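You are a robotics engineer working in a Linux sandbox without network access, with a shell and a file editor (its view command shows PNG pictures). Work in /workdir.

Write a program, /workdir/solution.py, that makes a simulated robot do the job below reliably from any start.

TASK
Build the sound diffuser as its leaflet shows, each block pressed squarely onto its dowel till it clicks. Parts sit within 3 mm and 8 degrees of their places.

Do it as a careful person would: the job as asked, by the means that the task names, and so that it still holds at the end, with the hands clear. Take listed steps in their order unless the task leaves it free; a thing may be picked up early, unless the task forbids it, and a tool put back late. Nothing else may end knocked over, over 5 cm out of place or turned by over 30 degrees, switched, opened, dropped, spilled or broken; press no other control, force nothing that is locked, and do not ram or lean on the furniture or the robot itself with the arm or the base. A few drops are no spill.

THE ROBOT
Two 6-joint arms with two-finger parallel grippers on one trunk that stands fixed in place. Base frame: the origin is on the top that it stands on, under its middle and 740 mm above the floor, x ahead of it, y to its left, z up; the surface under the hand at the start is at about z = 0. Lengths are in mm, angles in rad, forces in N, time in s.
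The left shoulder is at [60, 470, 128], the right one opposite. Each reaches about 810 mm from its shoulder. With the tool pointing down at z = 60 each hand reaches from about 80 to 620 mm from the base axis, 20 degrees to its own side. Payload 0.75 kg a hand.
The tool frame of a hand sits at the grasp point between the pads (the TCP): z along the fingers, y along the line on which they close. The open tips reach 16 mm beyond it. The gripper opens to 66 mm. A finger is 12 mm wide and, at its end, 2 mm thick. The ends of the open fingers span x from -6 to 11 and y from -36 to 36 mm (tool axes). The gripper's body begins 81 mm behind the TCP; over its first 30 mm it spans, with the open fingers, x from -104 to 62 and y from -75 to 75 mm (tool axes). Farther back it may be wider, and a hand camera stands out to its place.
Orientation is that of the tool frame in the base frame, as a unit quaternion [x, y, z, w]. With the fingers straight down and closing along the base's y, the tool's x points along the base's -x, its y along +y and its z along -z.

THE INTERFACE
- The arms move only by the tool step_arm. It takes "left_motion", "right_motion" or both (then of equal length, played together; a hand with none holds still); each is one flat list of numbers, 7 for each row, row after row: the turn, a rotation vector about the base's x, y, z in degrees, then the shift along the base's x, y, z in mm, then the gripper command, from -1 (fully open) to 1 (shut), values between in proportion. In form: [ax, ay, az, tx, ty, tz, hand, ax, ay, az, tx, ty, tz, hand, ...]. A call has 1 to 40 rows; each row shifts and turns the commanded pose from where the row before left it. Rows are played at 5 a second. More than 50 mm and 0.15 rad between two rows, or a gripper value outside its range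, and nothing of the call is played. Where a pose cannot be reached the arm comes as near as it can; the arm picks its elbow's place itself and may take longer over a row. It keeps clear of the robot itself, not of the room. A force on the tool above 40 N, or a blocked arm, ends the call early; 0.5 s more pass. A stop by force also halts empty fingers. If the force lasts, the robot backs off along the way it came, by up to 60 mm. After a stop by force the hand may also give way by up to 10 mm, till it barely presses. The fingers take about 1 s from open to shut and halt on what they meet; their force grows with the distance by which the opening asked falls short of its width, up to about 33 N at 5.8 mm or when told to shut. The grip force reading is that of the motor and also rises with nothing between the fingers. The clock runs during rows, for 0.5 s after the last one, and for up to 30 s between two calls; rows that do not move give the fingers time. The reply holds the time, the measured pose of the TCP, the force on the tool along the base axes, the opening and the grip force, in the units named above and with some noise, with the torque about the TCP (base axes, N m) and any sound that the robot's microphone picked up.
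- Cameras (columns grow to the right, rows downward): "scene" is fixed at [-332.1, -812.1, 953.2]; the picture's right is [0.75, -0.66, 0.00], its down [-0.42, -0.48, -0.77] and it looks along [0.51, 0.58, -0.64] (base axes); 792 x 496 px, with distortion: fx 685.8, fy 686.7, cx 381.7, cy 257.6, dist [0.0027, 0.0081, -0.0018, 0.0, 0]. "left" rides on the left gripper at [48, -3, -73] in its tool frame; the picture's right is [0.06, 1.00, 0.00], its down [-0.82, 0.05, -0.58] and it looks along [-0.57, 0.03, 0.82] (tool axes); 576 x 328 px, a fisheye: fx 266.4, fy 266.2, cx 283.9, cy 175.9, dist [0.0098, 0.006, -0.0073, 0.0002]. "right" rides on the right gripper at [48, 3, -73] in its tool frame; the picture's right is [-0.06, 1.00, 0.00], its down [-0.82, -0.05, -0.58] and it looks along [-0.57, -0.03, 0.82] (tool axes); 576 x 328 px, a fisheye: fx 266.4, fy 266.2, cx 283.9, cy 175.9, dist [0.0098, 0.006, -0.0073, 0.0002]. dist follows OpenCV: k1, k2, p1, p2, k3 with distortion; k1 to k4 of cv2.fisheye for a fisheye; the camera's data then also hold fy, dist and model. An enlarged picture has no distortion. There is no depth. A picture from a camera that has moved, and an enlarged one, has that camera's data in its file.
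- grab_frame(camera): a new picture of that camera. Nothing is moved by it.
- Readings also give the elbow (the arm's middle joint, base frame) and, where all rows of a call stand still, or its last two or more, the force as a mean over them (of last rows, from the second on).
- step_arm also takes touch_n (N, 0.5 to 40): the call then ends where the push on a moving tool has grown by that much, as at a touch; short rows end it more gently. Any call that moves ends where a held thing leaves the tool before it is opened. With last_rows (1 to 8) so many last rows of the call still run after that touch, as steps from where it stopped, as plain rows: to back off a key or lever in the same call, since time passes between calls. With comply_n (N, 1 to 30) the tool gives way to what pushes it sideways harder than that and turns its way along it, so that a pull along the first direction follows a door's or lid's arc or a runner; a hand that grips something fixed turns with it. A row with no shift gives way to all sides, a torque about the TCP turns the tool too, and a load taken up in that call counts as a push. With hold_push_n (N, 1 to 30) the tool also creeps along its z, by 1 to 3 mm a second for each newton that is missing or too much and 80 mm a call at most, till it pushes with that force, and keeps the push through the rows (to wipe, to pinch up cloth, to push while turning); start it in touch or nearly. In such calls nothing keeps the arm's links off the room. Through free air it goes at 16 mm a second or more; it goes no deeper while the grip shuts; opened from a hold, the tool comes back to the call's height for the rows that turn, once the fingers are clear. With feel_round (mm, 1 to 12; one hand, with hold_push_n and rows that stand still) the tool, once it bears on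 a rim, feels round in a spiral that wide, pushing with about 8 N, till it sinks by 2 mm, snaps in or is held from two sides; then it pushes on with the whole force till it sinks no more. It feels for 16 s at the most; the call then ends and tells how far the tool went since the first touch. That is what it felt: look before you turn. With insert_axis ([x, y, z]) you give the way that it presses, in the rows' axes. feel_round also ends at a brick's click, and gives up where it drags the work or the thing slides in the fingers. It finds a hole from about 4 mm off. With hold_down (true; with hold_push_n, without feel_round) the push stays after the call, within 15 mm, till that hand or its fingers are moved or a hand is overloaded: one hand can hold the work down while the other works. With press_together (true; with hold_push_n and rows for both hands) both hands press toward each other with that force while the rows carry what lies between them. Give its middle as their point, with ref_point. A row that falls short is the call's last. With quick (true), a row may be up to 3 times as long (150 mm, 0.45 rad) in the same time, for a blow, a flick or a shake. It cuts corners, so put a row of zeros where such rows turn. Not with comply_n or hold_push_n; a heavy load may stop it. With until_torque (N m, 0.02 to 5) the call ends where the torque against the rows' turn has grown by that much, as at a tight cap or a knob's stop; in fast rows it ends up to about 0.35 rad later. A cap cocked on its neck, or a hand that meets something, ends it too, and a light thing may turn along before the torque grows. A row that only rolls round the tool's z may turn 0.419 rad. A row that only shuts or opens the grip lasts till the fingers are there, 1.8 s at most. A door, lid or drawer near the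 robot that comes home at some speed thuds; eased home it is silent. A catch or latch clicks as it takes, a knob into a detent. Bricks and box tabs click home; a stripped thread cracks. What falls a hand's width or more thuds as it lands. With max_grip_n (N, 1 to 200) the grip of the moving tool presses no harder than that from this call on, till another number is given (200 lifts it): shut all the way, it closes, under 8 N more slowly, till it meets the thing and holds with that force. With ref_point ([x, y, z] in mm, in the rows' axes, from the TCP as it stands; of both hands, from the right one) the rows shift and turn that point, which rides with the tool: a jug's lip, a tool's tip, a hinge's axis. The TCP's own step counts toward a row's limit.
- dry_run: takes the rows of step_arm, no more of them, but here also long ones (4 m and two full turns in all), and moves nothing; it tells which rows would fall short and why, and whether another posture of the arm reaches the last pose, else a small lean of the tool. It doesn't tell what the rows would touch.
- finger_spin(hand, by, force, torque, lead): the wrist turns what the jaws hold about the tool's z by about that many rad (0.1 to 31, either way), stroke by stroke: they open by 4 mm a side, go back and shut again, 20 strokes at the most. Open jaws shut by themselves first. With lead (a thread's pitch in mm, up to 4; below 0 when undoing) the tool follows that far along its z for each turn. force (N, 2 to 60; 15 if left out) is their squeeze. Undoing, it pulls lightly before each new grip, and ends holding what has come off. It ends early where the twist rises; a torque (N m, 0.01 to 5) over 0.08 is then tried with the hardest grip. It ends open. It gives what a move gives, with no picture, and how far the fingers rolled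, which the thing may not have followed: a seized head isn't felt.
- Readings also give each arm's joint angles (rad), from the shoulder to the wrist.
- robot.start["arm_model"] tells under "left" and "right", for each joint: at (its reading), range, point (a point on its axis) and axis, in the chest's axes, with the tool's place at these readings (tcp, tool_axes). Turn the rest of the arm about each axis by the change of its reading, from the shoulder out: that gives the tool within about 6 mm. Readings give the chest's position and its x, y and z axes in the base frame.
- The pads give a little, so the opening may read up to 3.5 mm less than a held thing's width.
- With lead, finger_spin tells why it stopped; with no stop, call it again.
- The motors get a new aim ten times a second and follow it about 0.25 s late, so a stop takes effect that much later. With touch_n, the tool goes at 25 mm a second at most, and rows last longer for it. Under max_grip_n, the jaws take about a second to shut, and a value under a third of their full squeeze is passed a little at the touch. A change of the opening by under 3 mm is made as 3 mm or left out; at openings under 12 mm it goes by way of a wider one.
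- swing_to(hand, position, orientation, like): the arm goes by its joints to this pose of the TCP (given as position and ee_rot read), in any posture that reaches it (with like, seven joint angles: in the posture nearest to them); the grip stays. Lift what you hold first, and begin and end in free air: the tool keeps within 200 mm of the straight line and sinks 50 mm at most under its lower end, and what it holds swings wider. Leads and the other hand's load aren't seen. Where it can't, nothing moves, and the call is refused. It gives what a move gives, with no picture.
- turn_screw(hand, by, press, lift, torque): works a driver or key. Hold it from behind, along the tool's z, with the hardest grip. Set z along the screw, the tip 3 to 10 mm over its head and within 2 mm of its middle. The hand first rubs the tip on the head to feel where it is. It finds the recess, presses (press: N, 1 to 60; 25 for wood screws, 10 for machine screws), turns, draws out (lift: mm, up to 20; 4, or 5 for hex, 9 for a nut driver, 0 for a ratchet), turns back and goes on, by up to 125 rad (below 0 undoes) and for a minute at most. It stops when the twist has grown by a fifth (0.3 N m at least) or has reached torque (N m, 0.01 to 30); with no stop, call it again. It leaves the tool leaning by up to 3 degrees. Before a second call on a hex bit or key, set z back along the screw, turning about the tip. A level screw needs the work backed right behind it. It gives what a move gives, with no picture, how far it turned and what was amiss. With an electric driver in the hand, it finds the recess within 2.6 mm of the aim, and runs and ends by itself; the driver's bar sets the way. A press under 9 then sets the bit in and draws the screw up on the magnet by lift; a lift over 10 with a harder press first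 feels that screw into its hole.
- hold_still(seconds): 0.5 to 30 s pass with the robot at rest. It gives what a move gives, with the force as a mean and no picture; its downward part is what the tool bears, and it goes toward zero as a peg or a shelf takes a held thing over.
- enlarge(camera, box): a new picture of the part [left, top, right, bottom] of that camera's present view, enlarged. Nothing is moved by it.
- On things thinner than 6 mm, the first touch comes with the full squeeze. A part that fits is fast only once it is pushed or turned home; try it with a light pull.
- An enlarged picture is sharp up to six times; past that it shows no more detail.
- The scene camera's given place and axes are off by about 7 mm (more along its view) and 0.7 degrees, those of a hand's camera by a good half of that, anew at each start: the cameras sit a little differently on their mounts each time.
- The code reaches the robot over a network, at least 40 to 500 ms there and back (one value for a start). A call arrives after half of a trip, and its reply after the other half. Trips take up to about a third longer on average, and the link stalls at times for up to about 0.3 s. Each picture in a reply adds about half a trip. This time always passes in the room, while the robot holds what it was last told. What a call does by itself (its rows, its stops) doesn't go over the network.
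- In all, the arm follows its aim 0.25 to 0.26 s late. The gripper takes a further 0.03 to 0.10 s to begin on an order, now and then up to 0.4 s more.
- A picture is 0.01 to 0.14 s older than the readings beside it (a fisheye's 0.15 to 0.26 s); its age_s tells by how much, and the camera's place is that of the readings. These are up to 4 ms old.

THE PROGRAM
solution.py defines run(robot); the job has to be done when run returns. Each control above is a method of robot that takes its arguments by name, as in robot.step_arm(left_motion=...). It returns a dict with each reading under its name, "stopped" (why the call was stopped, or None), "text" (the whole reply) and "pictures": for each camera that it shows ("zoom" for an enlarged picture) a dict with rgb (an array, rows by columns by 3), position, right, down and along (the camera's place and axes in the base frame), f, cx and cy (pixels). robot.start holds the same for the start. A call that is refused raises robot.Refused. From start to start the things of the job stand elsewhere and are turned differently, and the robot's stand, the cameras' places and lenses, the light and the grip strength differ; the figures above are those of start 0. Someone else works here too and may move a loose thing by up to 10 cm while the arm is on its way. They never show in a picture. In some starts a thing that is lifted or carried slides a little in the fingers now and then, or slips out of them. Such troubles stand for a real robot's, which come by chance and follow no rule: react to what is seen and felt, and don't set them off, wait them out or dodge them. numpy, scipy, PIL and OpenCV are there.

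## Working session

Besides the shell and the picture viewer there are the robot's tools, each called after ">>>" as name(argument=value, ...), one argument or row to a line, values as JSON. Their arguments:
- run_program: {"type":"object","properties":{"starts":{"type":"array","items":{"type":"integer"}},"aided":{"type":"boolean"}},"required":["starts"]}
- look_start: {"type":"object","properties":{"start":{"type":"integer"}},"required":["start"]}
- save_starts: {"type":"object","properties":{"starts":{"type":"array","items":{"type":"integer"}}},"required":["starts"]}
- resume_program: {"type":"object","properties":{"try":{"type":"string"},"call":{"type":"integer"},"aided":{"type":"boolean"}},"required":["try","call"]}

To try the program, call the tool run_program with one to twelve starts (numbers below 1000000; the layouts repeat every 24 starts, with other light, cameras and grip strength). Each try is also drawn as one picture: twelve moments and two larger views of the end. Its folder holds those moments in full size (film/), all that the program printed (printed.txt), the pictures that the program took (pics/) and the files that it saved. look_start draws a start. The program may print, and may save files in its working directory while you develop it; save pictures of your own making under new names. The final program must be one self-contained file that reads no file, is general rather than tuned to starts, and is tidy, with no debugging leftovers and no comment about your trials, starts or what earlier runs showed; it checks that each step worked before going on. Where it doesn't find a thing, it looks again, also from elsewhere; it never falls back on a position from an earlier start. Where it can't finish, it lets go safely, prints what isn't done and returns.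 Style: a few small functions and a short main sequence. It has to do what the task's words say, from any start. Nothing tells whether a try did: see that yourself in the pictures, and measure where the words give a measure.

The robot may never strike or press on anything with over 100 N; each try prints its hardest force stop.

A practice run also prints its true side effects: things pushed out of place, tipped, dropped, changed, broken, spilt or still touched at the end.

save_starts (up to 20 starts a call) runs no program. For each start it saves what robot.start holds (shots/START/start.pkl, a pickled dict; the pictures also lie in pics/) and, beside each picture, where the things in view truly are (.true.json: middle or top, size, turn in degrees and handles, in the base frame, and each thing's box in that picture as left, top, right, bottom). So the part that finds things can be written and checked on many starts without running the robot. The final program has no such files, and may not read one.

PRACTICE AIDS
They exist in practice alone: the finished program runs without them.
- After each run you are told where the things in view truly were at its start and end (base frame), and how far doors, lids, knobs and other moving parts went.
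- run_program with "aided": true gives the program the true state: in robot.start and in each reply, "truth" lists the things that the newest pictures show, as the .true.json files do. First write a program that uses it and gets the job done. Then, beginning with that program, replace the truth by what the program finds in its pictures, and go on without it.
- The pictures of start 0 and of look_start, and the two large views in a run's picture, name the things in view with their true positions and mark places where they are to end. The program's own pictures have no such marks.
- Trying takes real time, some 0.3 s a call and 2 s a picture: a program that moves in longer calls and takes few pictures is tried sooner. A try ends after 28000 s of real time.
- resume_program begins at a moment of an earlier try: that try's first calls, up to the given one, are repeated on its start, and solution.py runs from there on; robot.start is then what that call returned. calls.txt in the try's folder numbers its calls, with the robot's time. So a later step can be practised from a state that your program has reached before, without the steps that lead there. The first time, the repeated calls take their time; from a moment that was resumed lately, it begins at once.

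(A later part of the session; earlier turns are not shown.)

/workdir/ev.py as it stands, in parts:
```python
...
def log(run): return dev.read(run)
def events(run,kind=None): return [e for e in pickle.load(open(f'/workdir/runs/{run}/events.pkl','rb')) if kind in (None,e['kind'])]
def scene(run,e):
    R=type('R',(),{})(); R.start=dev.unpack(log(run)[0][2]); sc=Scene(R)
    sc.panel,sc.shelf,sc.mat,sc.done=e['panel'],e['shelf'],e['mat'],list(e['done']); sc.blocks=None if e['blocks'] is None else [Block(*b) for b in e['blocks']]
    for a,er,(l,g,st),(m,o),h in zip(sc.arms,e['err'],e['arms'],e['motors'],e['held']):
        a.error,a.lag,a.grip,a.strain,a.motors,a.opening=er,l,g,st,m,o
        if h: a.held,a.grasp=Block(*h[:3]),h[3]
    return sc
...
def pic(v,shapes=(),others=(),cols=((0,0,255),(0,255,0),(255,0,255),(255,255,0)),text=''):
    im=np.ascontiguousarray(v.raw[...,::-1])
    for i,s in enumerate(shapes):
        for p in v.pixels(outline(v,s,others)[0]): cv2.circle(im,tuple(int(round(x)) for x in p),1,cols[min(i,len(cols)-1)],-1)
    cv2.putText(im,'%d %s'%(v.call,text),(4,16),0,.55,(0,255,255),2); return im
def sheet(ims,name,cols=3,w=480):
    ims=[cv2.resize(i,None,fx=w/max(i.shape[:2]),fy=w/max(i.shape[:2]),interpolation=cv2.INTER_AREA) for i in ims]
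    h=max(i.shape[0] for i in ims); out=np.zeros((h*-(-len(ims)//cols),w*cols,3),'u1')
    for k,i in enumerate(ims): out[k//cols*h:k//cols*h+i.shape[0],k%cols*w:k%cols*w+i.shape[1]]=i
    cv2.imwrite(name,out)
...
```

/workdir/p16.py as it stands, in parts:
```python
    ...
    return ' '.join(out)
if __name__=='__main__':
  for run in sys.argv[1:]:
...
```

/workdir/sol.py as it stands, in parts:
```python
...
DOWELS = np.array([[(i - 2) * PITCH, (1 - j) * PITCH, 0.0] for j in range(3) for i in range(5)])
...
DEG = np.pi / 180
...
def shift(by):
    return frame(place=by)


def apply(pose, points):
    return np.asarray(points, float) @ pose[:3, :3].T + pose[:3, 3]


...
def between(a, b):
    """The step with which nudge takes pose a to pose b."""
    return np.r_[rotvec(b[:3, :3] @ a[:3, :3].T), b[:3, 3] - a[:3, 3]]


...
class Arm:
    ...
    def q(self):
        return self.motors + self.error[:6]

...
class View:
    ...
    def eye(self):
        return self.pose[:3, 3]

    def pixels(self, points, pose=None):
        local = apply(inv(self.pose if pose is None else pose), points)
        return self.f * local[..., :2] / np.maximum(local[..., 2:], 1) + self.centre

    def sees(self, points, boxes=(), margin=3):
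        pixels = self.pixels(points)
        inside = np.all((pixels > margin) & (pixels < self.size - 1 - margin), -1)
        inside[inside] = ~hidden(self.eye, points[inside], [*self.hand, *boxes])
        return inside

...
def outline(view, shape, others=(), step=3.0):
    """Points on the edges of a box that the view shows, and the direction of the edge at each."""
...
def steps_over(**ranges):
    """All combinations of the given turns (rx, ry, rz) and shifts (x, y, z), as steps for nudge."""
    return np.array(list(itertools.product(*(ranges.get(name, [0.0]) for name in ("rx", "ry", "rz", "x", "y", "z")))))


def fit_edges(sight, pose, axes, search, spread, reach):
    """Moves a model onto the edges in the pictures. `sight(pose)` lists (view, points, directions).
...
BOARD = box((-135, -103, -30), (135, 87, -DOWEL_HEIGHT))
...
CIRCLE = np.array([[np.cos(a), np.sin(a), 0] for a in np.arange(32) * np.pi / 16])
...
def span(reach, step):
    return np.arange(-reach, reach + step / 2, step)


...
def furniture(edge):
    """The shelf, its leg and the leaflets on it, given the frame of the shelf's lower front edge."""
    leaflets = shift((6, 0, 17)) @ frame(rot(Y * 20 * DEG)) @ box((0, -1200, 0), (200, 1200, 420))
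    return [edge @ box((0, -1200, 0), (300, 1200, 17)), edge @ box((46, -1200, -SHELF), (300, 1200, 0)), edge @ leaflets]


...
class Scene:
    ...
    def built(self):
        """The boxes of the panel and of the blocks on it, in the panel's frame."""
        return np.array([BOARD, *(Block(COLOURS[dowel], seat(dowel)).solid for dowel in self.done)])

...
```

>>> run_program(
  starts=[24,35,36,37,43,44,46,49,39,54],
  aided=true,
)

```text
start 24: the program ran to its end; ended at 1654 s after 1170 calls; force stops 0; side effects: none; picture: runs/019_start24/film.png
truly, at the start (base frame, mm): diffuser panel middle [382.0, -97.0, 25.0], turned 26.0 degrees; red diffuser block middle [468.0, 210.0, 31.0], turned 141.0 degrees; yellow diffuser block middle [320.0, -351.0, 34.0], turned 121.0 degrees; black diffuser block middle [490.0, 101.0, 31.0], turned 44.0 degrees; white diffuser block middle [257.0, 159.0, 24.0], turned 94.0 degrees; teal diffuser block middle [397.0, -282.0, 44.0], turned -99.0 degrees; white diffuser block middle [356.0, 299.0, 24.0], turned 11.0 degrees; black diffuser block middle [477.0, -283.0, 64.0], turned -88.0 degrees; teal diffuser block middle [262.0, 278.0, 31.0], turned 130.0 degrees; red diffuser block middle [502.0, -357.0, 31.0], turned -3.0 degrees; yellow diffuser block middle [381.0, -463.0, 34.0], turned 97.0 degrees; teal diffuser block middle [423.0, -364.0, 31.0], turned 106.0 degrees; white diffuser block middle [320.0, 208.0, 24.0], turned -92.0 degrees; yellow diffuser block middle [317.0, -282.0, 34.0], turned -97.0 degrees; black diffuser block middle [398.0, 101.0, 31.0], turned 140.0 degrees; red diffuser block middle [386.0, 187.0, 31.0], turned -58.0 degrees
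truly, at the end (base frame, mm): diffuser panel middle [377.0, -101.0, 25.0], turned 26.0 degrees; red diffuser block middle [415.0, -74.0, 72.0], turned -154.0 degrees; yellow diffuser block middle [312.0, -72.0, 52.0], turned -65.0 degrees; black diffuser block middle [332.0, -114.0, 82.0], turned 26.0 degrees; white diffuser block middle [352.0, -155.0, 42.0], turned 25.0 degrees; teal diffuser block middle [437.0, -13.0, 62.0], turned -63.0 degrees; white diffuser block middle [395.0, -33.0, 42.0], turned -64.0 degrees; black diffuser block middle [435.0, -116.0, 82.0], turned -155.0 degrees; teal diffuser block middle [374.0, -94.0, 62.0], turned -64.0 degrees; red diffuser block middle [271.0, -92.0, 72.0], turned -154.0 degrees; yellow diffuser block middle [457.0, -54.0, 52.0], turned 25.0 degrees; teal diffuser block middle [311.0, -175.0, 62.0], turned -154.0 degrees; white diffuser block middle [291.0, -134.0, 42.0], turned -154.0 degrees; yellow diffuser block middle [394.0, -135.0, 52.0], turned -154.0 degrees; black diffuser block middle [354.0, -52.0, 82.0], turned -155.0 degrees; red diffuser block middle [477.0, -96.0, 72.0], turned 25.0 degrees
Setback: the yellow block is no longer where it was
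15 of 15 blocks have clicked home.

start 35: the program ran to its end; ended at 1849 s after 1263 calls; force stops 0; side effects: none; picture: runs/019_start35/film.png
truly, at the start (base frame, mm): diffuser panel middle [367.0, -87.0, 25.0], turned 10.0 degrees; red diffuser block middle [452.0, 161.0, 31.0], turned 154.0 degrees; yellow diffuser block middle [418.0, -354.0, 34.0], turned -80.0 degrees; black diffuser block middle [254.0, 298.0, 31.0], turned -162.0 degrees; white diffuser block middle [209.0, 120.0, 24.0], turned -94.0 degrees; teal diffuser block middle [506.0, -242.0, 31.0], turned 83.0 degrees; white diffuser block middle [378.0, 149.0, 24.0], turned -96.0 degrees; black diffuser block middle [345.0, -464.0, 31.0], turned -130.0 degrees; teal diffuser block middle [383.0, 215.0, 44.0], turned -89.0 degrees; red diffuser block middle [405.0, -265.0, 31.0], turned -14.0 degrees; yellow diffuser block middle [498.0, -368.0, 34.0], turned 83.0 degrees; teal diffuser block middle [353.0, -371.0, 31.0], turned 155.0 degrees; white diffuser block middle [207.0, 216.0, 24.0], turned -156.0 degrees; yellow diffuser block middle [333.0, -279.0, 34.0], turned -93.0 degrees; black diffuser block middle [487.0, 288.0, 31.0], turned 4.0 degrees; red diffuser block middle [471.0, 352.0, 31.0], turned 60.0 degrees
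truly, at the end (base frame, mm): diffuser panel middle [367.0, -87.0, 25.0], turned 10.0 degrees; red diffuser block middle [464.0, -108.0, 72.0], turned 10.0 degrees; yellow diffuser block middle [456.0, -63.0, 52.0], turned 11.0 degrees; black diffuser block middle [419.0, -117.0, 82.0], turned 100.0 degrees; white diffuser block middle [402.0, -26.0, 42.0], turned -79.0 degrees; teal diffuser block middle [283.0, -141.0, 62.0], turned 100.0 degrees; white diffuser block middle [328.0, -133.0, 42.0], turned 100.0 degrees; black diffuser block middle [357.0, -34.0, 82.0], turned 10.0 degrees; teal diffuser block middle [448.0, -18.0, 62.0], turned 10.0 degrees; red diffuser block middle [411.0, -71.0, 72.0], turned -170.0 degrees; yellow diffuser block middle [373.0, -125.0, 52.0], turned 100.0 degrees; teal diffuser block middle [365.0, -80.0, 62.0], turned 100.0 degrees; white diffuser block middle [275.0, -96.0, 42.0], turned 100.0 degrees; yellow diffuser block middle [312.0, -42.0, 52.0], turned 100.0 degrees; black diffuser block middle [320.0, -88.0, 82.0], turned -80.0 degrees; red diffuser block middle [267.0, -51.0, 72.0], turned 10.0 degrees
Setback: the right arm stopped in row 5 (right hand): the held thing left the tool; the commanded pose is now the measured one
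15 of 15 blocks have clicked home.

start 36: the program ran to its end; ended at 2125 s after 1389 calls; force stops 0; side effects: none; picture: runs/019_start36/film.png
truly, at the start (base frame, mm): diffuser panel middle [375.0, 20.0, 25.0], turned -90.0 degrees; red diffuser block middle [512.0, 376.0, 31.0], turned -8.0 degrees; yellow diffuser block middle [315.0, -311.0, 34.0], turned 107.0 degrees; black diffuser block middle [367.0, 239.0, 31.0], turned 82.0 degrees; white diffuser block middle [244.0, 197.0, 24.0], turned 20.0 degrees; teal diffuser block middle [434.0, -163.0, 31.0], turned -17.0 degrees; white diffuser block middle [279.0, 383.0, 24.0], turned 122.0 degrees; black diffuser block middle [508.0, -185.0, 31.0], turned 15.0 degrees; teal diffuser block middle [433.0, 203.0, 31.0], turned 162.0 degrees; red diffuser block middle [475.0, -350.0, 31.0], turned -84.0 degrees; yellow diffuser block middle [442.0, -238.0, 34.0], turned 91.0 degrees; teal diffuser block middle [313.0, -388.0, 31.0], turned -107.0 degrees; white diffuser block middle [246.0, 263.0, 24.0], turned 5.0 degrees; yellow diffuser block middle [335.0, -191.0, 34.0], turned 22.0 degrees; black diffuser block middle [499.0, 197.0, 31.0], turned 47.0 degrees; red diffuser block middle [390.0, 389.0, 31.0], turned 155.0 degrees
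truly, at the end (base frame, mm): diffuser panel middle [372.0, 23.0, 25.0], turned -89.0 degrees; red diffuser block middle [335.0, -70.0, 72.0], turned 91.0 degrees; yellow diffuser block middle [334.0, 22.0, 52.0], turned -89.0 degrees; black diffuser block middle [334.0, -24.0, 82.0], turned -90.0 degrees; white diffuser block middle [334.0, 68.0, 42.0], turned -178.0 degrees; teal diffuser block middle [333.0, 114.0, 62.0], turned -89.0 degrees; white diffuser block middle [426.0, -23.0, 42.0], turned -89.0 degrees; black diffuser block middle [380.0, 69.0, 82.0], turned 180.0 degrees; teal diffuser block middle [427.0, -69.0, 62.0], turned 1.0 degrees; red diffuser block middle [425.0, 115.0, 72.0], turned -89.0 degrees; yellow diffuser block middle [381.0, -69.0, 52.0], turned -179.0 degrees; teal diffuser block middle [380.0, 23.0, 62.0], turned -89.0 degrees; white diffuser block middle [379.0, 115.0, 42.0], turned 0.0 degrees; yellow diffuser block middle [426.0, 69.0, 52.0], turned 90.0 degrees; black diffuser block middle [426.0, 23.0, 82.0], turned -179.0 degrees; red diffuser block middle [380.0, -23.0, 72.0], turned -179.0 degrees
Setback: the white block is not down on its dowel
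Setback: no black block can be taken
15 of 15 blocks have clicked home.

start 37: the program ran to its end; ended at 1887 s after 1187 calls; force stops 0; side effects: none; picture: runs/019_start37/film.png
truly, at the start (base frame, mm): diffuser panel middle [372.0, -68.0, 25.0], turned -90.0 degrees; red diffuser block middle [475.0, 241.0, 31.0], turned 90.0 degrees; yellow diffuser block middle [402.0, -333.0, 34.0], turned -72.0 degrees; black diffuser block middle [480.0, 322.0, 31.0], turned 52.0 degrees; white diffuser block middle [298.0, 240.0, 24.0], turned -121.0 degrees; teal diffuser block middle [511.0, -10.0, 31.0], turned 3.0 degrees; white diffuser block middle [331.0, 334.0, 24.0], turned 146.0 degrees; black diffuser block middle [473.0, -272.0, 64.0], turned -88.0 degrees; teal diffuser block middle [391.0, 217.0, 44.0], turned -93.0 degrees; red diffuser block middle [474.0, -352.0, 54.0], turned -98.0 degrees; yellow diffuser block middle [401.0, -452.0, 34.0], turned -149.0 degrees; teal diffuser block middle [491.0, -451.0, 31.0], turned 30.0 degrees; white diffuser block middle [231.0, 120.0, 24.0], turned -4.0 degrees; yellow diffuser block middle [316.0, -309.0, 34.0], turned 115.0 degrees; black diffuser block middle [463.0, 117.0, 31.0], turned -18.0 degrees; red diffuser block middle [350.0, 144.0, 31.0], turned 100.0 degrees
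truly, at the end (base frame, mm): diffuser panel middle [372.0, -68.0, 25.0], turned -90.0 degrees; red diffuser block middle [334.0, -160.0, 72.0], turned 90.0 degrees; yellow diffuser block middle [380.0, -160.0, 52.0], turned 1.0 degrees; black diffuser block middle [334.0, -114.0, 82.0], turned 89.0 degrees; white diffuser block middle [426.0, -114.0, 42.0], turned 90.0 degrees; teal diffuser block middle [426.0, -160.0, 62.0], turned 0.0 degrees; white diffuser block middle [333.0, -22.0, 42.0], turned -89.0 degrees; black diffuser block middle [379.0, -22.0, 82.0], turned -179.0 degrees; teal diffuser block middle [380.0, -68.0, 62.0], turned 0.0 degrees; red diffuser block middle [425.0, 24.0, 72.0], turned -89.0 degrees; yellow diffuser block middle [334.0, -68.0, 52.0], turned -89.0 degrees; teal diffuser block middle [333.0, 24.0, 62.0], turned 1.0 degrees; white diffuser block middle [379.0, 24.0, 42.0], turned -90.0 degrees; yellow diffuser block middle [425.0, -22.0, 52.0], turned -180.0 degrees; black diffuser block middle [426.0, -68.0, 82.0], turned -179.0 degrees; red diffuser block middle [380.0, -114.0, 72.0], turned -179.0 degrees
15 of 15 blocks have clicked home.

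start 43: the program ran to its end; ended at 1831 s after 1091 calls; force stops 0; side effects: none; picture: runs/019_start43/film.png
truly, at the start (base frame, mm): diffuser panel middle [397.0, -18.0, 25.0], turned -2.0 degrees; red diffuser block middle [456.0, 211.0, 54.0], turned -99.0 degrees; yellow diffuser block middle [326.0, -356.0, 34.0], turned 13.0 degrees; black diffuser block middle [481.0, 295.0, 31.0], turned -8.0 degrees; white diffuser block middle [222.0, 182.0, 24.0], turned 168.0 degrees; teal diffuser block middle [387.0, -281.0, 44.0], turned -98.0 degrees; white diffuser block middle [325.0, 308.0, 24.0], turned -145.0 degrees; black diffuser block middle [467.0, -279.0, 64.0], turned -87.0 degrees; teal diffuser block middle [376.0, 209.0, 44.0], turned -92.0 degrees; red diffuser block middle [486.0, -400.0, 31.0], turned 74.0 degrees; yellow diffuser block middle [347.0, -477.0, 34.0], turned 46.0 degrees; teal diffuser block middle [489.0, -476.0, 31.0], turned -77.0 degrees; white diffuser block middle [296.0, 207.0, 24.0], turned -91.0 degrees; yellow diffuser block middle [314.0, -213.0, 34.0], turned -140.0 degrees; black diffuser block middle [488.0, 138.0, 31.0], turned -13.0 degrees; red diffuser block middle [441.0, -187.0, 31.0], turned 20.0 degrees
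truly, at the end (base frame, mm): diffuser panel middle [395.0, -19.0, 25.0], turned -3.0 degrees; red diffuser block middle [442.0, -13.0, 72.0], turned 177.0 degrees; yellow diffuser block middle [488.0, -15.0, 52.0], turned -90.0 degrees; black diffuser block middle [350.0, -9.0, 82.0], turned 178.0 degrees; white diffuser block middle [304.0, -6.0, 42.0], turned 177.0 degrees; teal diffuser block middle [396.0, -11.0, 62.0], turned -3.0 degrees; white diffuser block middle [348.0, -54.0, 42.0], turned 87.0 degrees; black diffuser block middle [440.0, -59.0, 82.0], turned -92.0 degrees; teal diffuser block middle [490.0, 31.0, 62.0], turned 88.0 degrees; red diffuser block middle [486.0, -61.0, 72.0], turned 88.0 degrees; teal diffuser block middle [302.0, -52.0, 62.0], turned 87.0 degrees; white diffuser block middle [444.0, 33.0, 42.0], turned 178.0 degrees; yellow diffuser block middle [394.0, -57.0, 52.0], turned -2.0 degrees; black diffuser block middle [398.0, 35.0, 82.0], turned 88.0 degrees; red diffuser block middle [306.0, 40.0, 72.0], turned -3.0 degrees; pink polishing cloth middle [312.0, 486.0, 18.0], its own corners [[302.0, 598.0, 1.0], [319.0, 504.0, 1.0], [401.0, 428.0, 1.0], [214.0, 471.0, 1.0]], 32% lying open
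Setback: the white block is no longer where it was
15 of 15 blocks have clicked home.

start 44: the program ran to its end; ended at 2263 s after 1388 calls; force stops 0; side effects: none; picture: runs/019_start44/film.png
truly, at the start (base frame, mm): diffuser panel middle [363.0, -72.0, 25.0], turned -1.0 degrees; red diffuser block middle [493.0, 405.0, 28.0], turned 84.0 degrees; yellow diffuser block middle [404.0, -426.0, 34.0], turned 52.0 degrees; black diffuser block middle [367.0, 367.0, 31.0], turned 133.0 degrees; white diffuser block middle [264.0, 232.0, 24.0], turned -180.0 degrees; teal diffuser block middle [414.0, -248.0, 31.0], turned -17.0 degrees; white diffuser block middle [483.0, 272.0, 24.0], turned -164.0 degrees; black diffuser block middle [479.0, -236.0, 64.0], turned -89.0 degrees; teal diffuser block middle [488.0, 170.0, 31.0], turned 57.0 degrees; red diffuser block middle [509.0, -328.0, 31.0], turned -18.0 degrees; yellow diffuser block middle [297.0, -393.0, 34.0], turned 11.0 degrees; teal diffuser block middle [379.0, -332.0, 31.0], turned 76.0 degrees; white diffuser block middle [231.0, 166.0, 24.0], turned -76.0 degrees; yellow diffuser block middle [319.0, -233.0, 34.0], turned -98.0 degrees; black diffuser block middle [282.0, 335.0, 31.0], turned 138.0 degrees; red diffuser block middle [406.0, 175.0, 54.0], turned -87.0 degrees
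truly, at the end (base frame, mm): diffuser panel middle [360.0, -72.0, 25.0], turned -2.0 degrees; red diffuser block middle [450.0, -113.0, 72.0], turned -1.0 degrees; yellow diffuser block middle [358.0, -110.0, 52.0], turned 178.0 degrees; black diffuser block middle [314.0, -63.0, 82.0], turned -2.0 degrees; white diffuser block middle [268.0, -61.0, 42.0], turned -91.0 degrees; teal diffuser block middle [453.0, -21.0, 62.0], turned -91.0 degrees; white diffuser block middle [312.0, -109.0, 42.0], turned -91.0 degrees; black diffuser block middle [361.0, -18.0, 82.0], turned -2.0 degrees; teal diffuser block middle [266.0, -107.0, 62.0], turned -2.0 degrees; red diffuser block middle [269.0, -15.0, 72.0], turned 88.0 degrees; yellow diffuser block middle [315.0, -17.0, 52.0], turned -91.0 degrees; teal diffuser block middle [360.0, -64.0, 62.0], turned -92.0 degrees; white diffuser block middle [407.0, -19.0, 42.0], turned -2.0 degrees; yellow diffuser block middle [452.0, -67.0, 52.0], turned -91.0 degrees; black diffuser block middle [404.0, -111.0, 82.0], turned -91.0 degrees; red diffuser block middle [406.0, -65.0, 72.0], turned -2.0 degrees
Setback: the fingers missed the teal block
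Setback: the right arm stopped in row 6 (right hand): the held thing left the tool; the commanded pose is now the measured one
15 of 15 blocks have clicked home.

start 46: the program ran to its end; ended at 1577 s after 1109 calls; force stops 0; side effects: none; picture: runs/019_start46/film.png
truly, at the start (base frame, mm): diffuser panel middle [351.0, -61.0, 25.0], turned 158.0 degrees; red diffuser block middle [475.0, 228.0, 54.0], turned -100.0 degrees; yellow diffuser block middle [392.0, -341.0, 34.0], turned -84.0 degrees; black diffuser block middle [424.0, 330.0, 31.0], turned 10.0 degrees; white diffuser block middle [234.0, 134.0, 24.0], turned -82.0 degrees; teal diffuser block middle [316.0, -337.0, 31.0], turned -164.0 degrees; white diffuser block middle [276.0, 321.0, 24.0], turned 52.0 degrees; black diffuser block middle [472.0, -262.0, 64.0], turned -88.0 degrees; teal diffuser block middle [402.0, 260.0, 31.0], turned 89.0 degrees; red diffuser block middle [472.0, -342.0, 54.0], turned -98.0 degrees; yellow diffuser block middle [336.0, -445.0, 34.0], turned 15.0 degrees; teal diffuser block middle [442.0, -469.0, 31.0], turned -98.0 degrees; white diffuser block middle [240.0, 237.0, 24.0], turned -103.0 degrees; yellow diffuser block middle [324.0, -246.0, 34.0], turned -75.0 degrees; black diffuser block middle [502.0, 129.0, 31.0], turned 37.0 degrees; red diffuser block middle [395.0, 149.0, 54.0], turned -86.0 degrees
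truly, at the end (base frame, mm): diffuser panel middle [351.0, -61.0, 25.0], turned 158.0 degrees; red diffuser block middle [416.0, -146.0, 72.0], turned -22.0 degrees; yellow diffuser block middle [373.0, -129.0, 52.0], turned -113.0 degrees; black diffuser block middle [391.0, -86.0, 82.0], turned 68.0 degrees; white diffuser block middle [408.0, -43.0, 42.0], turned 158.0 degrees; teal diffuser block middle [348.0, -69.0, 62.0], turned -112.0 degrees; white diffuser block middle [433.0, -103.0, 42.0], turned -22.0 degrees; black diffuser block middle [323.0, -9.0, 82.0], turned -112.0 degrees; teal diffuser block middle [245.0, -77.0, 62.0], turned 158.0 degrees; red diffuser block middle [305.0, -51.0, 72.0], turned -22.0 degrees; yellow diffuser block middle [263.0, -34.0, 52.0], turned -22.0 degrees; teal diffuser block middle [451.0, -61.0, 62.0], turned -111.0 degrees; white diffuser block middle [288.0, -94.0, 42.0], turned -112.0 degrees; yellow diffuser block middle [365.0, -26.0, 52.0], turned -22.0 degrees; black diffuser block middle [331.0, -111.0, 82.0], turned 158.0 degrees; red diffuser block middle [280.0, 9.0, 72.0], turned -112.0 degrees
15 of 15 blocks have clicked home.

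start 49: the program ran to its end; ended at 2068 s after 1317 calls; force stops 0; side effects: none; picture: runs/019_start49/film.png
truly, at the start (base frame, mm): diffuser panel middle [348.0, -138.0, 25.0], turned 176.0 degrees; red diffuser block middle [505.0, 224.0, 31.0], turned -27.0 degrees; yellow diffuser block middle [370.0, -409.0, 34.0], turned -75.0 degrees; black diffuser block middle [466.0, 326.0, 31.0], turned 119.0 degrees; white diffuser block middle [297.0, 144.0, 24.0], turned -94.0 degrees; teal diffuser block middle [398.0, -330.0, 31.0], turned 93.0 degrees; white diffuser block middle [378.0, 211.0, 24.0], turned -80.0 degrees; black diffuser block middle [510.0, -292.0, 31.0], turned 11.0 degrees; teal diffuser block middle [325.0, 304.0, 31.0], turned -119.0 degrees; red diffuser block middle [485.0, -372.0, 31.0], turned 90.0 degrees; yellow diffuser block middle [446.0, -442.0, 34.0], turned 179.0 degrees; teal diffuser block middle [315.0, -510.0, 29.0], turned -90.0 degrees; white diffuser block middle [223.0, 82.0, 24.0], turned -28.0 degrees; yellow diffuser block middle [315.0, -285.0, 34.0], turned -97.0 degrees; black diffuser block middle [481.0, 112.0, 31.0], turned 47.0 degrees; red diffuser block middle [455.0, 26.0, 31.0], turned -26.0 degrees
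truly, at the end (base frame, mm): diffuser panel middle [348.0, -138.0, 25.0], turned 176.0 degrees; red diffuser block middle [302.0, -143.0, 72.0], turned -94.0 degrees; yellow diffuser block middle [390.0, -195.0, 52.0], turned 175.0 degrees; black diffuser block middle [393.0, -149.0, 82.0], turned 176.0 degrees; white diffuser block middle [439.0, -153.0, 42.0], turned -94.0 degrees; teal diffuser block middle [347.0, -146.0, 62.0], turned 85.0 degrees; white diffuser block middle [298.0, -189.0, 42.0], turned -94.0 degrees; black diffuser block middle [344.0, -192.0, 82.0], turned 85.0 degrees; teal diffuser block middle [442.0, -107.0, 62.0], turned 176.0 degrees; red diffuser block middle [436.0, -199.0, 72.0], turned -94.0 degrees; yellow diffuser block middle [256.0, -140.0, 52.0], turned 176.0 degrees; teal diffuser block middle [252.0, -186.0, 62.0], turned 175.0 degrees; white diffuser block middle [397.0, -104.0, 42.0], turned -4.0 degrees; yellow diffuser block middle [351.0, -100.0, 52.0], turned 176.0 degrees; black diffuser block middle [305.0, -97.0, 82.0], turned -95.0 degrees; red diffuser block middle [259.0, -94.0, 72.0], turned -94.0 degrees
Setback: the right arm stopped in row 7 (right hand): the held thing left the tool; the commanded pose is now the measured one
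Setback: the right arm stopped in row 7 (right hand): the held thing left the tool; the commanded pose is now the measured one
15 of 15 blocks have clicked home.

start 39: the program ran to its end; ended at 2672 s after 1517 calls; force stops 0; side effects: none; picture: runs/019_start39/film.png
truly, at the start (base frame, mm): diffuser panel middle [432.0, -103.0, 25.0], turned 90.0 degrees; red diffuser block middle [483.0, 195.0, 54.0], turned -101.0 degrees; yellow diffuser block middle [354.0, -496.0, 34.0], turned -166.0 degrees; black diffuser block middle [484.0, 275.0, 64.0], turned -90.0 degrees; white diffuser block middle [321.0, 119.0, 24.0], turned -95.0 degrees; teal diffuser block middle [315.0, -370.0, 31.0], turned 53.0 degrees; white diffuser block middle [380.0, 281.0, 24.0], turned 152.0 degrees; black diffuser block middle [491.0, -328.0, 31.0], turned -106.0 degrees; teal diffuser block middle [369.0, 181.0, 31.0], turned 171.0 degrees; red diffuser block middle [391.0, -385.0, 31.0], turned 6.0 degrees; yellow diffuser block middle [465.0, -470.0, 34.0], turned 118.0 degrees; teal diffuser block middle [286.0, -458.0, 31.0], turned -110.0 degrees; white diffuser block middle [244.0, 189.0, 24.0], turned 153.0 degrees; yellow diffuser block middle [313.0, -291.0, 34.0], turned -98.0 degrees; black diffuser block middle [503.0, 344.0, 28.0], turned 86.0 degrees; red diffuser block middle [401.0, 117.0, 54.0], turned -87.0 degrees
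truly, at the end (base frame, mm): diffuser panel middle [428.0, -101.0, 25.0], turned 90.0 degrees; red diffuser block middle [420.0, -55.0, 72.0], turned -90.0 degrees; yellow diffuser block middle [421.0, -9.0, 52.0], turned 180.0 degrees; black diffuser block middle [466.0, -56.0, 82.0], turned -89.0 degrees; white diffuser block middle [466.0, -148.0, 42.0], turned 179.0 degrees; teal diffuser block middle [465.0, -194.0, 62.0], turned 89.0 degrees; white diffuser block middle [419.0, -193.0, 42.0], turned -1.0 degrees; black diffuser block middle [420.0, -147.0, 82.0], turned 180.0 degrees; teal diffuser block middle [375.0, -9.0, 62.0], turned -90.0 degrees; red diffuser block middle [373.0, -193.0, 72.0], turned 90.0 degrees; yellow diffuser block middle [374.0, -147.0, 52.0], turned 89.0 degrees; teal diffuser block middle [420.0, -101.0, 62.0], turned -180.0 degrees; white diffuser block middle [374.0, -55.0, 42.0], turned -90.0 degrees; yellow diffuser block middle [466.0, -102.0, 52.0], turned 90.0 degrees; black diffuser block middle [374.0, -101.0, 82.0], turned 179.0 degrees; red diffuser block middle [467.0, -10.0, 72.0], turned 89.0 degrees
Setback: the white block is not down on its dowel
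Setback: the red block has not clicked
15 of 15 blocks have clicked home.

start 54: the program ran to its end; ended at 2112 s after 1155 calls; force stops 0; side effects: none; picture: runs/019_start54/film.png
truly, at the start (base frame, mm): diffuser panel middle [366.0, -4.0, 25.0], turned -88.0 degrees; red diffuser block middle [455.0, 320.0, 31.0], turned -116.0 degrees; yellow diffuser block middle [398.0, -288.0, 34.0], turned -82.0 degrees; black diffuser block middle [267.0, 363.0, 31.0], turned -28.0 degrees; white diffuser block middle [211.0, 251.0, 24.0], turned 162.0 degrees; teal diffuser block middle [462.0, -288.0, 31.0], turned 175.0 degrees; white diffuser block middle [368.0, 344.0, 24.0], turned 18.0 degrees; black diffuser block middle [474.0, -204.0, 64.0], turned -86.0 degrees; teal diffuser block middle [464.0, 209.0, 31.0], turned 108.0 degrees; red diffuser block middle [496.0, -364.0, 31.0], turned -72.0 degrees; yellow diffuser block middle [377.0, -358.0, 34.0], turned -39.0 degrees; teal diffuser block middle [501.0, -90.0, 31.0], turned -12.0 degrees; white diffuser block middle [308.0, 244.0, 24.0], turned -76.0 degrees; yellow diffuser block middle [315.0, -230.0, 34.0], turned -70.0 degrees; black diffuser block middle [461.0, 415.0, 31.0], turned 75.0 degrees; red diffuser block middle [385.0, 171.0, 31.0], turned -175.0 degrees
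truly, at the end (base frame, mm): diffuser panel middle [364.0, -3.0, 25.0], turned -87.0 degrees; red diffuser block middle [331.0, -97.0, 72.0], turned 3.0 degrees; yellow diffuser block middle [376.0, -95.0, 52.0], turned -88.0 degrees; black diffuser block middle [328.0, -51.0, 82.0], turned 2.0 degrees; white diffuser block middle [367.0, 89.0, 42.0], turned 3.0 degrees; teal diffuser block middle [422.0, -93.0, 62.0], turned 3.0 degrees; white diffuser block middle [420.0, -47.0, 42.0], turned -177.0 degrees; black diffuser block middle [418.0, -1.0, 82.0], turned 3.0 degrees; teal diffuser block middle [322.0, 87.0, 62.0], turned 4.0 degrees; red diffuser block middle [374.0, -49.0, 72.0], turned 93.0 degrees; yellow diffuser block middle [416.0, 45.0, 52.0], turned -87.0 degrees; teal diffuser block middle [372.0, -3.0, 62.0], turned -177.0 degrees; white diffuser block middle [324.0, 41.0, 42.0], turned 92.0 degrees; yellow diffuser block middle [326.0, -5.0, 52.0], turned 93.0 degrees; black diffuser block middle [370.0, 43.0, 82.0], turned -88.0 degrees; red diffuser block middle [413.0, 91.0, 72.0], turned -178.0 degrees
Setback: the yellow block is no longer where it was
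15 of 15 blocks have clicked home.
```

```bash
cd /workdir
for s in 36 39; do echo "== $s"; grep -B9 -A7 ">>> Setback" runs/019_start$s/out.txt | cut -c1-170; done
```

```text
== 36
194  held q0.79 [1.7 0.  0.3 0.2] gap 43.3
195  panel q0.37 [-1.  -1.3 -2.5]
206  stall 4.5 from call 202 off [ 0.9 -1.9  4.5]
206  lowered True in 11 [-0.5 -0.7 -0.1  0.7 -1.7  4.5]
216  press 14 calls 10 clicked False dz -7.8
218 --- dowel 11 white sim 386 real 673 cpu 48
218 PRESS AGAIN
220  panel q0.42 [-0.7  2.3  3.7]
230  stall 21.5 from call 221 off [-0.7  2.6 21.5]
231 >>> Setback: the white block is not down on its dowel
231 empty_hands
266  panel q0.35 [ 0.5  0.1 -2.4]
266  panel q0.34 [-1.4  1.1 -0.6]
266  panel q0.20 [ 0.1  5.8 -0.2]
288 THOROUGH ['white'] [('white', array([330.1,  65.3,  41.8]), array([ 0., -0.,  1.]))]
288 survey 14 of 14 rss 278
288 --- dowel 11 white sim 499 real 856 cpu 102
--
1206 take right black S [ 160.  -127.1   55. ] tilt -15/0 open 66.0 cost 1.6 grasp [13.7  0.  56.2]
1210  confirm [-1.4  4.7  1.3 -0.9]
1220  held q0.74 [ 0.2 -0.7 -0.4 -0.5] gap 43.3
1220 seat [328.7 -26.4 138.5] tilt -15/0
1222  held q0.80 [-0.   0.   0.2  0. ] gap 43.3
1223  panel q0.51 [0.5 0.6 3.5]
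1253  lowered True in 30 [ 0.6 -0.1 -0.1 -0.6  2.2  0.9]
1255  press 14 calls 2 clicked True dz -1.4
1258 --- dowel 6 black sim 1911 real 2797 cpu 183
1258 >>> Setback: no black block can be taken
1258 empty_hands
1292  panel q0.37 [ 0.4 -1.4 -1.8]
1292  panel q0.38 [-0.9  1.8  1.2]
1292 survey 1 of 1 rss 278
1292 --- dowel 6 black sim 1967 real 2869 cpu 206
1295  hole 0.51
1295 take right black L [ 502.1 -185.8   33.4] tilt -16/25 open 62.0 cost 8.8 grasp [-37.7  -9.9  27.7]
== 39
98  panel q0.40 [-0.7 -4.1  3.6]
110  stall 1.5 from call 104 off [0.3 0.4 1.5]
122  stall 1.0 from call 116 off [-0.3  1.5  1. ]
125  stall 9.8 from call 122 off [2.7 0.2 9.8]
125  lowered True in 27 [0.1 0.1 0.3 2.8 0.2 9.8]
129  press 14 calls 4 clicked False dz -8.5
131 --- dowel 3 white sim 269 real 452 cpu 34
131 PRESS AGAIN
134  panel q0.56 [ 0.6  4.6 -4.1]
149 >>> Setback: the white block is not down on its dowel
149 empty_hands
184  panel q0.55 [-0.5 -0.9  3. ]
184  panel q0.54 [-1.6  1.7 -0.6]
184  panel q0.27 [-0.8  5.4 -0.8]
206 THOROUGH ['white'] [('white', array([362.2, -33.3,  48.2]), array([-0.2, -0.2,  1. ]))]
206 survey 15 of 15 rss 280
206 --- dowel 3 white sim 404 real 672 cpu 78
--
863  stall 1.3 from call 857 off [-0.2 -0.5  1.3]
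866  stall 9.8 from call 863 off [-1.7 -2.3  9.8]
866  lowered True in 49 [-0.2 -0.3  0.1 -1.9 -2.1  9.8]
870  press 14 calls 4 clicked False dz -5.2
873 --- dowel 14 red sim 1543 real 2308 cpu 151
873 PRESS AGAIN
876  panel q0.44 [ 0.2 -5.4 -2.2]
888  stall 14.6 from call 877 off [-2.  -2.2 14.6]
891  press 14 calls 3 clicked False dz -16.2
892 >>> Setback: the red block has not clicked
892 empty_hands
927  panel q0.53 [ 0.4  0.4 -0.9]
927  panel q0.53 [-2.1  4.1 -0.1]
927  panel q0.22 [-0.  -3.  -7.1]
949 THOROUGH ['red'] [('red', array([493.1, -22.1,  78.2]), array([0. , 0.3, 0.9]))]
949 survey 6 of 6 rss 280
949 URGENT red [493.1 -22.1  78.2]
```

```bash
cd /workdir && for s in 24 35 36 37 43 44 46 49 39 54; do echo "== $s $(grep -c ' take ' runs/019_start$s/out.txt) takes; $(grep -c 'PRESS AGAIN' runs/019_start$s/out.txt) again; $(grep -c stall runs/019_start$s/out.txt) stalls; $(grep -e '--- dowel' runs/019_start$s/out.txt | tail -1 | cut -d' ' -f6-) $(grep -o 'rss.*' runs/019_start$s/out.txt | tail -1)"; grep "URGENT\|THOROUGH" runs/019_start$s/out.txt | cut -c1-200; grep " panel q" runs/019_start$s/out.txt | tr -d '[]' | awk '{q=substr($3,2); if (q<0.35 || $5*$5+$6*$6>3 || $4*$4>0.5) printf "  %s:%s %s %s %s;",$1,q,$4,$5,$6} END{print ""}'; done
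```

```text
== 24 27 takes; 0 again; 24 stalls; sim 1577 real 2404 cpu 139 rss 244
  236:0.63 -0.3 -1.9 -1.;  370:0.34 -0.3 1. -0.4;  370:0.36 -0.9 0.9 0.8;  370:0.12 -0.8 4.4 3.8;
== 35 30 takes; 1 again; 22 stalls; sim 1757 real 2598 cpu 130 rss 254
  1028:0.49 0.9 0.6 -1.;
== 36 29 takes; 2 again; 29 stalls; sim 2040 real 2945 cpu 212 rss 278
81 URGENT black [492.4 195.8  29.1]
288 THOROUGH ['white'] [('white', array([330.1,  65.3,  41.8]), array([ 0., -0.,  1.]))]
  159:0.29 1.4 -1. 2.2;  195:0.37 -1. -1.3 -2.5;  220:0.42 -0.7 2.3 3.7;  266:0.35 0.5 0.1 -2.4;  266:0.34 -1.4 1.1 -0.6;  266:0.20 0.1 5.8 -0.2;  290:0.30 -0.7 -1.9 0.;  428:0.57 0.5 2.4 0.3;  488:0.47 -0.3 -1.7 1.5;  597:0.35 0.2 -2.3 -2.;  671:0.41 0.2 2. 2.;  776:0.57 -0.4 -1.7 -1.9;  967:0.48 -0.2 -2.1 -0.1;  1075:0.64 0.2 3.1 0.6;  1130:0.42 -0.2 -3. -0.2;  1223:0.51 0.5 0.6 3.5;  1292:0.37 0.4 -1.4 -1.8;  1292:0.38 -0.9 1.8 1.2;
== 37 26 takes; 0 again; 23 stalls; sim 1813 real 2652 cpu 108 rss 242

== 43 24 takes; 1 again; 13 stalls; sim 1728 real 2547 cpu 118 rss 247
  153:0.33 -2.2 1.7 -2.4;
== 44 33 takes; 0 again; 22 stalls; sim 2164 real 3005 cpu 208 rss 281
775 THOROUGH ['red'] [('red', array([199. , -52.1,  32.7]), array([-1. , -0.1, -0. ]))]
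  268:0.55 -0.2 -1. -2.1;  403:0.56 0.5 -0.2 -1.9;  403:0.22 0.5 1.9 -0.3;  753:0.57 0.4 -0.2 -2.2;  753:0.23 0.1 5.2 -0.9;
== 46 27 takes; 0 again; 12 stalls; sim 1490 real 2224 cpu 100 rss 244

== 49 33 takes; 1 again; 19 stalls; sim 1995 real 2815 cpu 185 rss 246
  130:0.28 -3.7 4.5 -1.5;  644:0.22 -1. 4.1 1.;
== 39 31 takes; 5 again; 30 stalls; sim 2588 real 3501 cpu 230 rss 280
206 THOROUGH ['white'] [('white', array([362.2, -33.3,  48.2]), array([-0.2, -0.2,  1. ]))]
949 THOROUGH ['red'] [('red', array([493.1, -22.1,  78.2]), array([0. , 0.3, 0.9]))]
949 URGENT red [493.1 -22.1  78.2]
  98:0.40 -0.7 -4.1 3.6;  134:0.56 0.6 4.6 -4.1;  184:0.55 -0.5 -0.9 3.;  184:0.54 -1.6 1.7 -0.6;  184:0.27 -0.8 5.4 -0.8;  319:0.48 -0.6 -1.2 -1.4;  594:0.33 -0.7 -4. 2.8;  697:0.55 0.5 3.7 -2.2;  817:0.33 -0.5 4.8 2.1;  876:0.44 0.2 -5.4 -2.2;  927:0.53 -2.1 4.1 -0.1;  927:0.22 -0. -3. -7.1;
== 54 28 takes; 0 again; 13 stalls; sim 2018 real 2783 cpu 131 rss 242
80 URGENT teal [501.4 -91.1  29.2]
  392:0.19 0.6 7.2 1.4;
```

```bash
cd /workdir && (for s in 36 49 24 35 46; do python3 harvest.py sol019 019_start$s; done & for s in 39 43 44 37 54; do python3 harvest.py sol019 019_start$s; done; wait) 2>&1 | tail -12
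```

```text
Still running in the background as job /tmp/bash_jobs.1000/126cfbe9982d (pid 18244).
```

```bash
cd /workdir && cat /tmp/bash_jobs.1000/126cfbe9982d/stdout; cat > r13.py <<'E'
from ev import *
for run in sys.argv[1:]:
    run='019_start'+run; L=log(run); print('==',run); last=None; out=[]
    for i,(n,k,r) in enumerate(L):
        for t in r.get('truth',[]):
            if 'panel' in t['name']:
                c=(*t['centre'][:2],t['yaw'])
                if c!=last: out.append('%d:%d,%d/%d'%(i,*c)); last=c
    print(' '.join(out))
    out=[]
    for e in events(run,'fit_panel'):
        if len(e['views'])==1 and 'result' in e:
            P=e['result'][0]; out.append('%d%s:%.1f,%.1f/%.1f q%.2f'%(e['n'],e['views'][0][1][0],*(P@BOARD)[:2,3],np.arctan2(P[1,0],P[0,0])/DEG,e['result'][1]))
    print(' | '.join(out))
E
python3 r13.py 36 39 49 24
```

```text
019_start36 300 1389 1390
019_start39 324 1517 1518
019_start43 250 1091 1092
019_start49 304 1317 1318
019_start24 280 1170 1171
019_start44 308 1388 1389
019_start37 276 1187 1188
019_start35 291 1263 1264
019_start46 264 1109 1110
019_start54 270 1155 1156
== 019_start36
0:375,20/-90 171:375,21/-90 461:375,20/-90 462:374,20/-90 521:375,20/-90 533:374,20/-90 1167:374,21/-90 1169:373,22/-90 1170:372,23/-89
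159l:367.9,20.4/-88.6 q0.29 | 195l:366.6,18.1/-89.5 q0.37 | 220l:368.9,21.8/-90.2 q0.42 | 290l:367.2,19.5/-90.4 q0.30 | 323l:368.6,19.8/-90.5 q0.36 | 392l:368.5,19.1/-90.1 q0.39 | 428r:370.9,19.4/-89.6 q0.57 | 488r:369.2,20.9/-89.9 q0.47 | 597l:366.9,18.9/-89.7 q0.35 | 671r:369.0,20.8/-89.6 q0.41 | 776l:367.3,19.0/-89.9 q0.57 | 872r:368.9,19.1/-90.0 q0.63 | 967l:366.8,19.1/-90.1 q0.48 | 1075r:369.9,19.6/-90.0 q0.64 | 1130l:366.8,19.4/-90.1 q0.42 | 1223r:367.5,22.8/-89.6 q0.51 | 1342l:366.0,21.9/-89.4 q0.51
== 019_start39
0:432,-103/90 146:431,-100/90 314:430,-100/89 617:430,-99/89 1013:430,-100/89 1023:429,-100/89 1024:428,-101/90
98l:426.1,-95.7/89.9 q0.40 | 134r:430.7,-99.7/90.5 q0.56 | 254r:430.2,-96.5/90.0 q0.56 | 270r:430.5,-96.5/90.2 q0.52 | 302r:429.5,-96.3/90.2 q0.49 | 319r:428.4,-97.8/89.6 q0.48 | 382r:428.8,-96.4/89.6 q0.56 | 421r:428.0,-97.1/89.6 q0.48 | 462r:428.0,-96.4/89.7 q0.46 | 484r:427.9,-97.6/89.6 q0.46 | 520r:428.5,-96.9/89.6 q0.52 | 594l:424.6,-94.2/89.0 q0.33 | 697r:428.2,-96.3/89.4 q0.55 | 778r:428.6,-95.8/89.3 q0.47 | 817l:433.4,-93.8/88.8 q0.33 | 876r:428.0,-96.0/89.1 q0.44 | 999r:428.2,-96.5/89.3 q0.64 | 1078r:426.8,-97.4/89.7 q0.49 | 1187r:426.8,-97.4/89.7 q0.49 | 1264r:426.7,-97.6/89.5 q0.46 | 1351r:426.6,-98.5/89.7 q0.57 | 1472r:426.6,-98.2/89.7 q0.53
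== 019_start49
0:348,-138/176
150r:352.0,-136.4/176.3 q0.42 | 170r:352.0,-135.6/176.3 q0.74 | 203r:352.0,-135.7/176.2 q0.62 | 273r:352.4,-135.8/176.2 q0.65 | 302r:352.0,-136.1/176.5 q0.50 | 345r:352.6,-135.9/176.0 q0.56 | 380r:352.4,-136.5/176.1 q0.55 | 450r:352.0,-135.8/176.2 q0.54 | 511r:352.3,-136.7/176.3 q0.63 | 690r:352.7,-135.7/176.3 q0.54 | 761r:352.1,-136.0/176.2 q0.57 | 865r:352.4,-136.5/176.2 q0.53 | 935r:352.1,-136.2/176.1 q0.59 | 1021r:352.5,-136.2/176.0 q0.51 | 1135r:352.4,-136.1/176.1 q0.58 | 1280r:352.4,-136.4/175.9 q0.47
== 019_start24
0:382,-97/26 139:381,-97/26 140:381,-98/26 160:380,-98/26 161:380,-98/25 401:380,-98/26 423:380,-99/26 424:379,-99/26 468:379,-100/26 469:378,-100/26 566:378,-101/26 753:377,-101/26
97l:381.1,-94.5/26.2 q0.53 | 131r:382.1,-93.4/26.2 q0.43 | 236r:380.2,-94.4/25.9 q0.63 | 273r:379.7,-94.3/26.1 q0.49 | 316r:379.6,-94.7/26.1 q0.50 | 388r:380.1,-95.2/25.9 q0.54 | 444r:379.4,-95.8/26.4 q0.47 | 546r:378.1,-95.7/26.1 q0.57 | 640r:378.7,-96.6/26.2 q0.69 | 733r:377.8,-96.0/26.0 q0.52 | 805r:377.7,-97.1/26.2 q0.49 | 888r:377.9,-97.3/26.0 q0.61 | 934r:377.1,-97.2/25.9 q0.56 | 1013r:377.0,-98.2/26.1 q0.58 | 1128r:376.8,-97.3/26.0 q0.50
```

```bash
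cd /workdir && cat > r14.py <<'E'
from ev import *
import sol
def sight_fn(sc,views):
    def sight(pose):
        boxes, found = pose @ sc.built(), []
        for view in views:
            others = [*boxes, *furniture(sc.shelf), *(block.solid for block in sc.blocks)]
            others += [view.tool @ view.arm.grasp @ view.arm.held.shape] if view.arm.held else []
            found += [(view, *outline(view, shape, others)) for shape in boxes]
            tips = apply(pose, np.delete(DOWELS, sc.done, 0) - 1.5 * Z)
            outward, rims = np.tile(CIRCLE[::2], (len(tips), 1)), (tips[:, None] + 4 * CIRCLE[::2]).reshape(-1, 3)
            far = view.sees(rims, others) & (np.sum((rims - view.eye) * outward, 1) > -25)
            found.append((view, rims[far], np.cross(Z, outward[far])))
        return found
    return sight
if __name__=='__main__':
  ims=[]
  for run,ns in (('019_start39',(98,134,594,817,876)),('019_start36',(159,195,220,290,597,671,1223))):
    for e in events(run,'fit_panel'):
        if e['n'] in ns:
            sc=scene(run,e); v=view(run,sc,e['views'][0]); P=e['result'][0]; s=sight_fn(sc,[v]); best=(P,0)
            for dz in (-6,-3,0,3,6):
                Q=shift(dz*Z)@P; Q,q=fit_edges(s,Q,np.eye(3),steps_over(x=span(6,1),y=span(6,1),rz=span(2,.5)*DEG),[.02,.02,.02,3,3,3],12)
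                for _ in range(2): Q,q=fit_edges(s,Q,np.eye(3),steps_over(),[.02,.02,.02,3,3,3],3)
                if q>best[1]: best=Q,q
            d=between(P,best[0]); print(run[-2:],e['n'],v.arm.side,'q',round(e['result'][1],2),'->',round(best[1],2),d[:3]/DEG,d[3:],'joints',v.arm.q.round(2).tolist())
            im=pic(v,[],text=run[-2:])
            for _,p,_ in s(P):
                for x in v.pixels(p): cv2.circle(im,tuple(int(round(c)) for c in x),1,(0,255,0),-1)
            ims.append(im)
    print([a.error[:6]*1e3 for a in sc.arms],[a.error[6:9]*1e3 for a in sc.arms],[a.error[9:12] for a in sc.arms],[a.error[12:15]*1e3 for a in sc.arms],[a.error[15:] for a in sc.arms])
  sheet([ims[i] for i in (0,2,3,5,6,8)],'pics/r14.png',3,520)
E
python3 r14.py
```

```text
39 98 left q 0.4 -> 0.76 [-0.6  0.5  0.2] [-0.7 -3.  -3.2] joints [0.99, 0.86, 0.7, 0.11, 1.36, -0.58]
39 134 right q 0.56 -> 0.77 [ 0.2 -0.1  0.2] [ 0.2  0.2 -0.9] joints [0.94, 0.64, 1.01, -0.01, 1.51, -0.63]
39 594 left q 0.33 -> 0.48 [ 0.  -0.8  0.2] [ 0.7 -1.6 -2.3] joints [1.06, 0.73, 0.72, -0.23, 1.56, 1.04]
39 817 left q 0.33 -> 0.64 [-0.7  0.1  0.7] [-0.9 -1.8 -3.1] joints [0.75, 0.85, 0.47, 0.36, 1.46, -0.82]
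39 876 right q 0.44 -> 0.49 [-0.  -0.3 -0. ] [-0.2  0.  -0.5] joints [0.73, 0.76, 0.68, 0.37, 1.35, -0.84]
[array([-24.3,  -6.2,  -5.6,  85.2,  22.3,  26.1]), array([ -0.8,  -0.6, -12.9, -43.7,  63.7,  28.9])] [array([-1.6, -1.4, -0. ]), array([-0.5, 10.9, -0. ])] [array([ 1.6, -1.6, -0.3]), array([-1.6,  1.6, -0. ])] [array([-9.4,  6.3,  0.5]), array([ 0.2,  1.7, -0.3])] [array([-0.1, -2.1, -2.8]), array([0.3, 1.4, 5.5])]
36 159 left q 0.29 -> 0.75 [ 0.3  0.1 -1.5] [ 0.3 -1.4 -1.6] joints [0.89, 0.94, 0.59, 0.17, 1.41, -0.7]
36 195 left q 0.37 -> 0.66 [ 0.2  0.1 -0.5] [ 1.2  0.5 -1.7] joints [1.0, 0.52, 1.31, -0.04, 1.32, 2.6]
36 220 left q 0.42 -> 0.83 [-0.1 -0.1  0.1] [-0.3 -1.3 -1.4] joints [0.99, 0.5, 1.25, 0.01, 1.4, -0.58]
36 290 left q 0.3 -> 0.72 [-0.1 -0.2  0.4] [ 0.3 -0.3 -1.4] joints [0.98, 0.5, 1.24, 0.0, 1.4, 1.77]
36 597 left q 0.35 -> 0.55 [ 0.2 -0.  -0.2] [ 0.3  0.  -1.7] joints [1.05, 0.62, 0.92, -0.24, 1.46, 1.06]
36 671 right q 0.41 -> 0.59 [-0.2  0.4 -0.4] [ 0.7 -0.5  1.7] joints [0.83, 0.76, 0.66, -0.01, 1.74, -2.31]
36 1223 right q 0.51 -> 0.56 [-0.3 -0.3  0. ] [-0.2 -0.8  0.4] joints [0.97, 0.45, 0.91, 0.13, 1.57, -0.57]
[array([-5.9, -2.2, -1. , 32.8, 18.2,  3.3]), array([-13. ,   0.1,   6.6,  48.4,  22.1,  -4.3])] [array([-2.8, -2.1, -0. ]), array([-4.8, -0.3,  0. ])] [array([-0.5, -2.3, -0.2]), array([0.5, 2.3, 0.3])] [array([ 0.2, -2.6,  0.1]), array([-3.5, -3.7,  0.1])] [array([-3.3, -1.3,  9.5]), array([-0.5, -1.5,  1.8])]
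```

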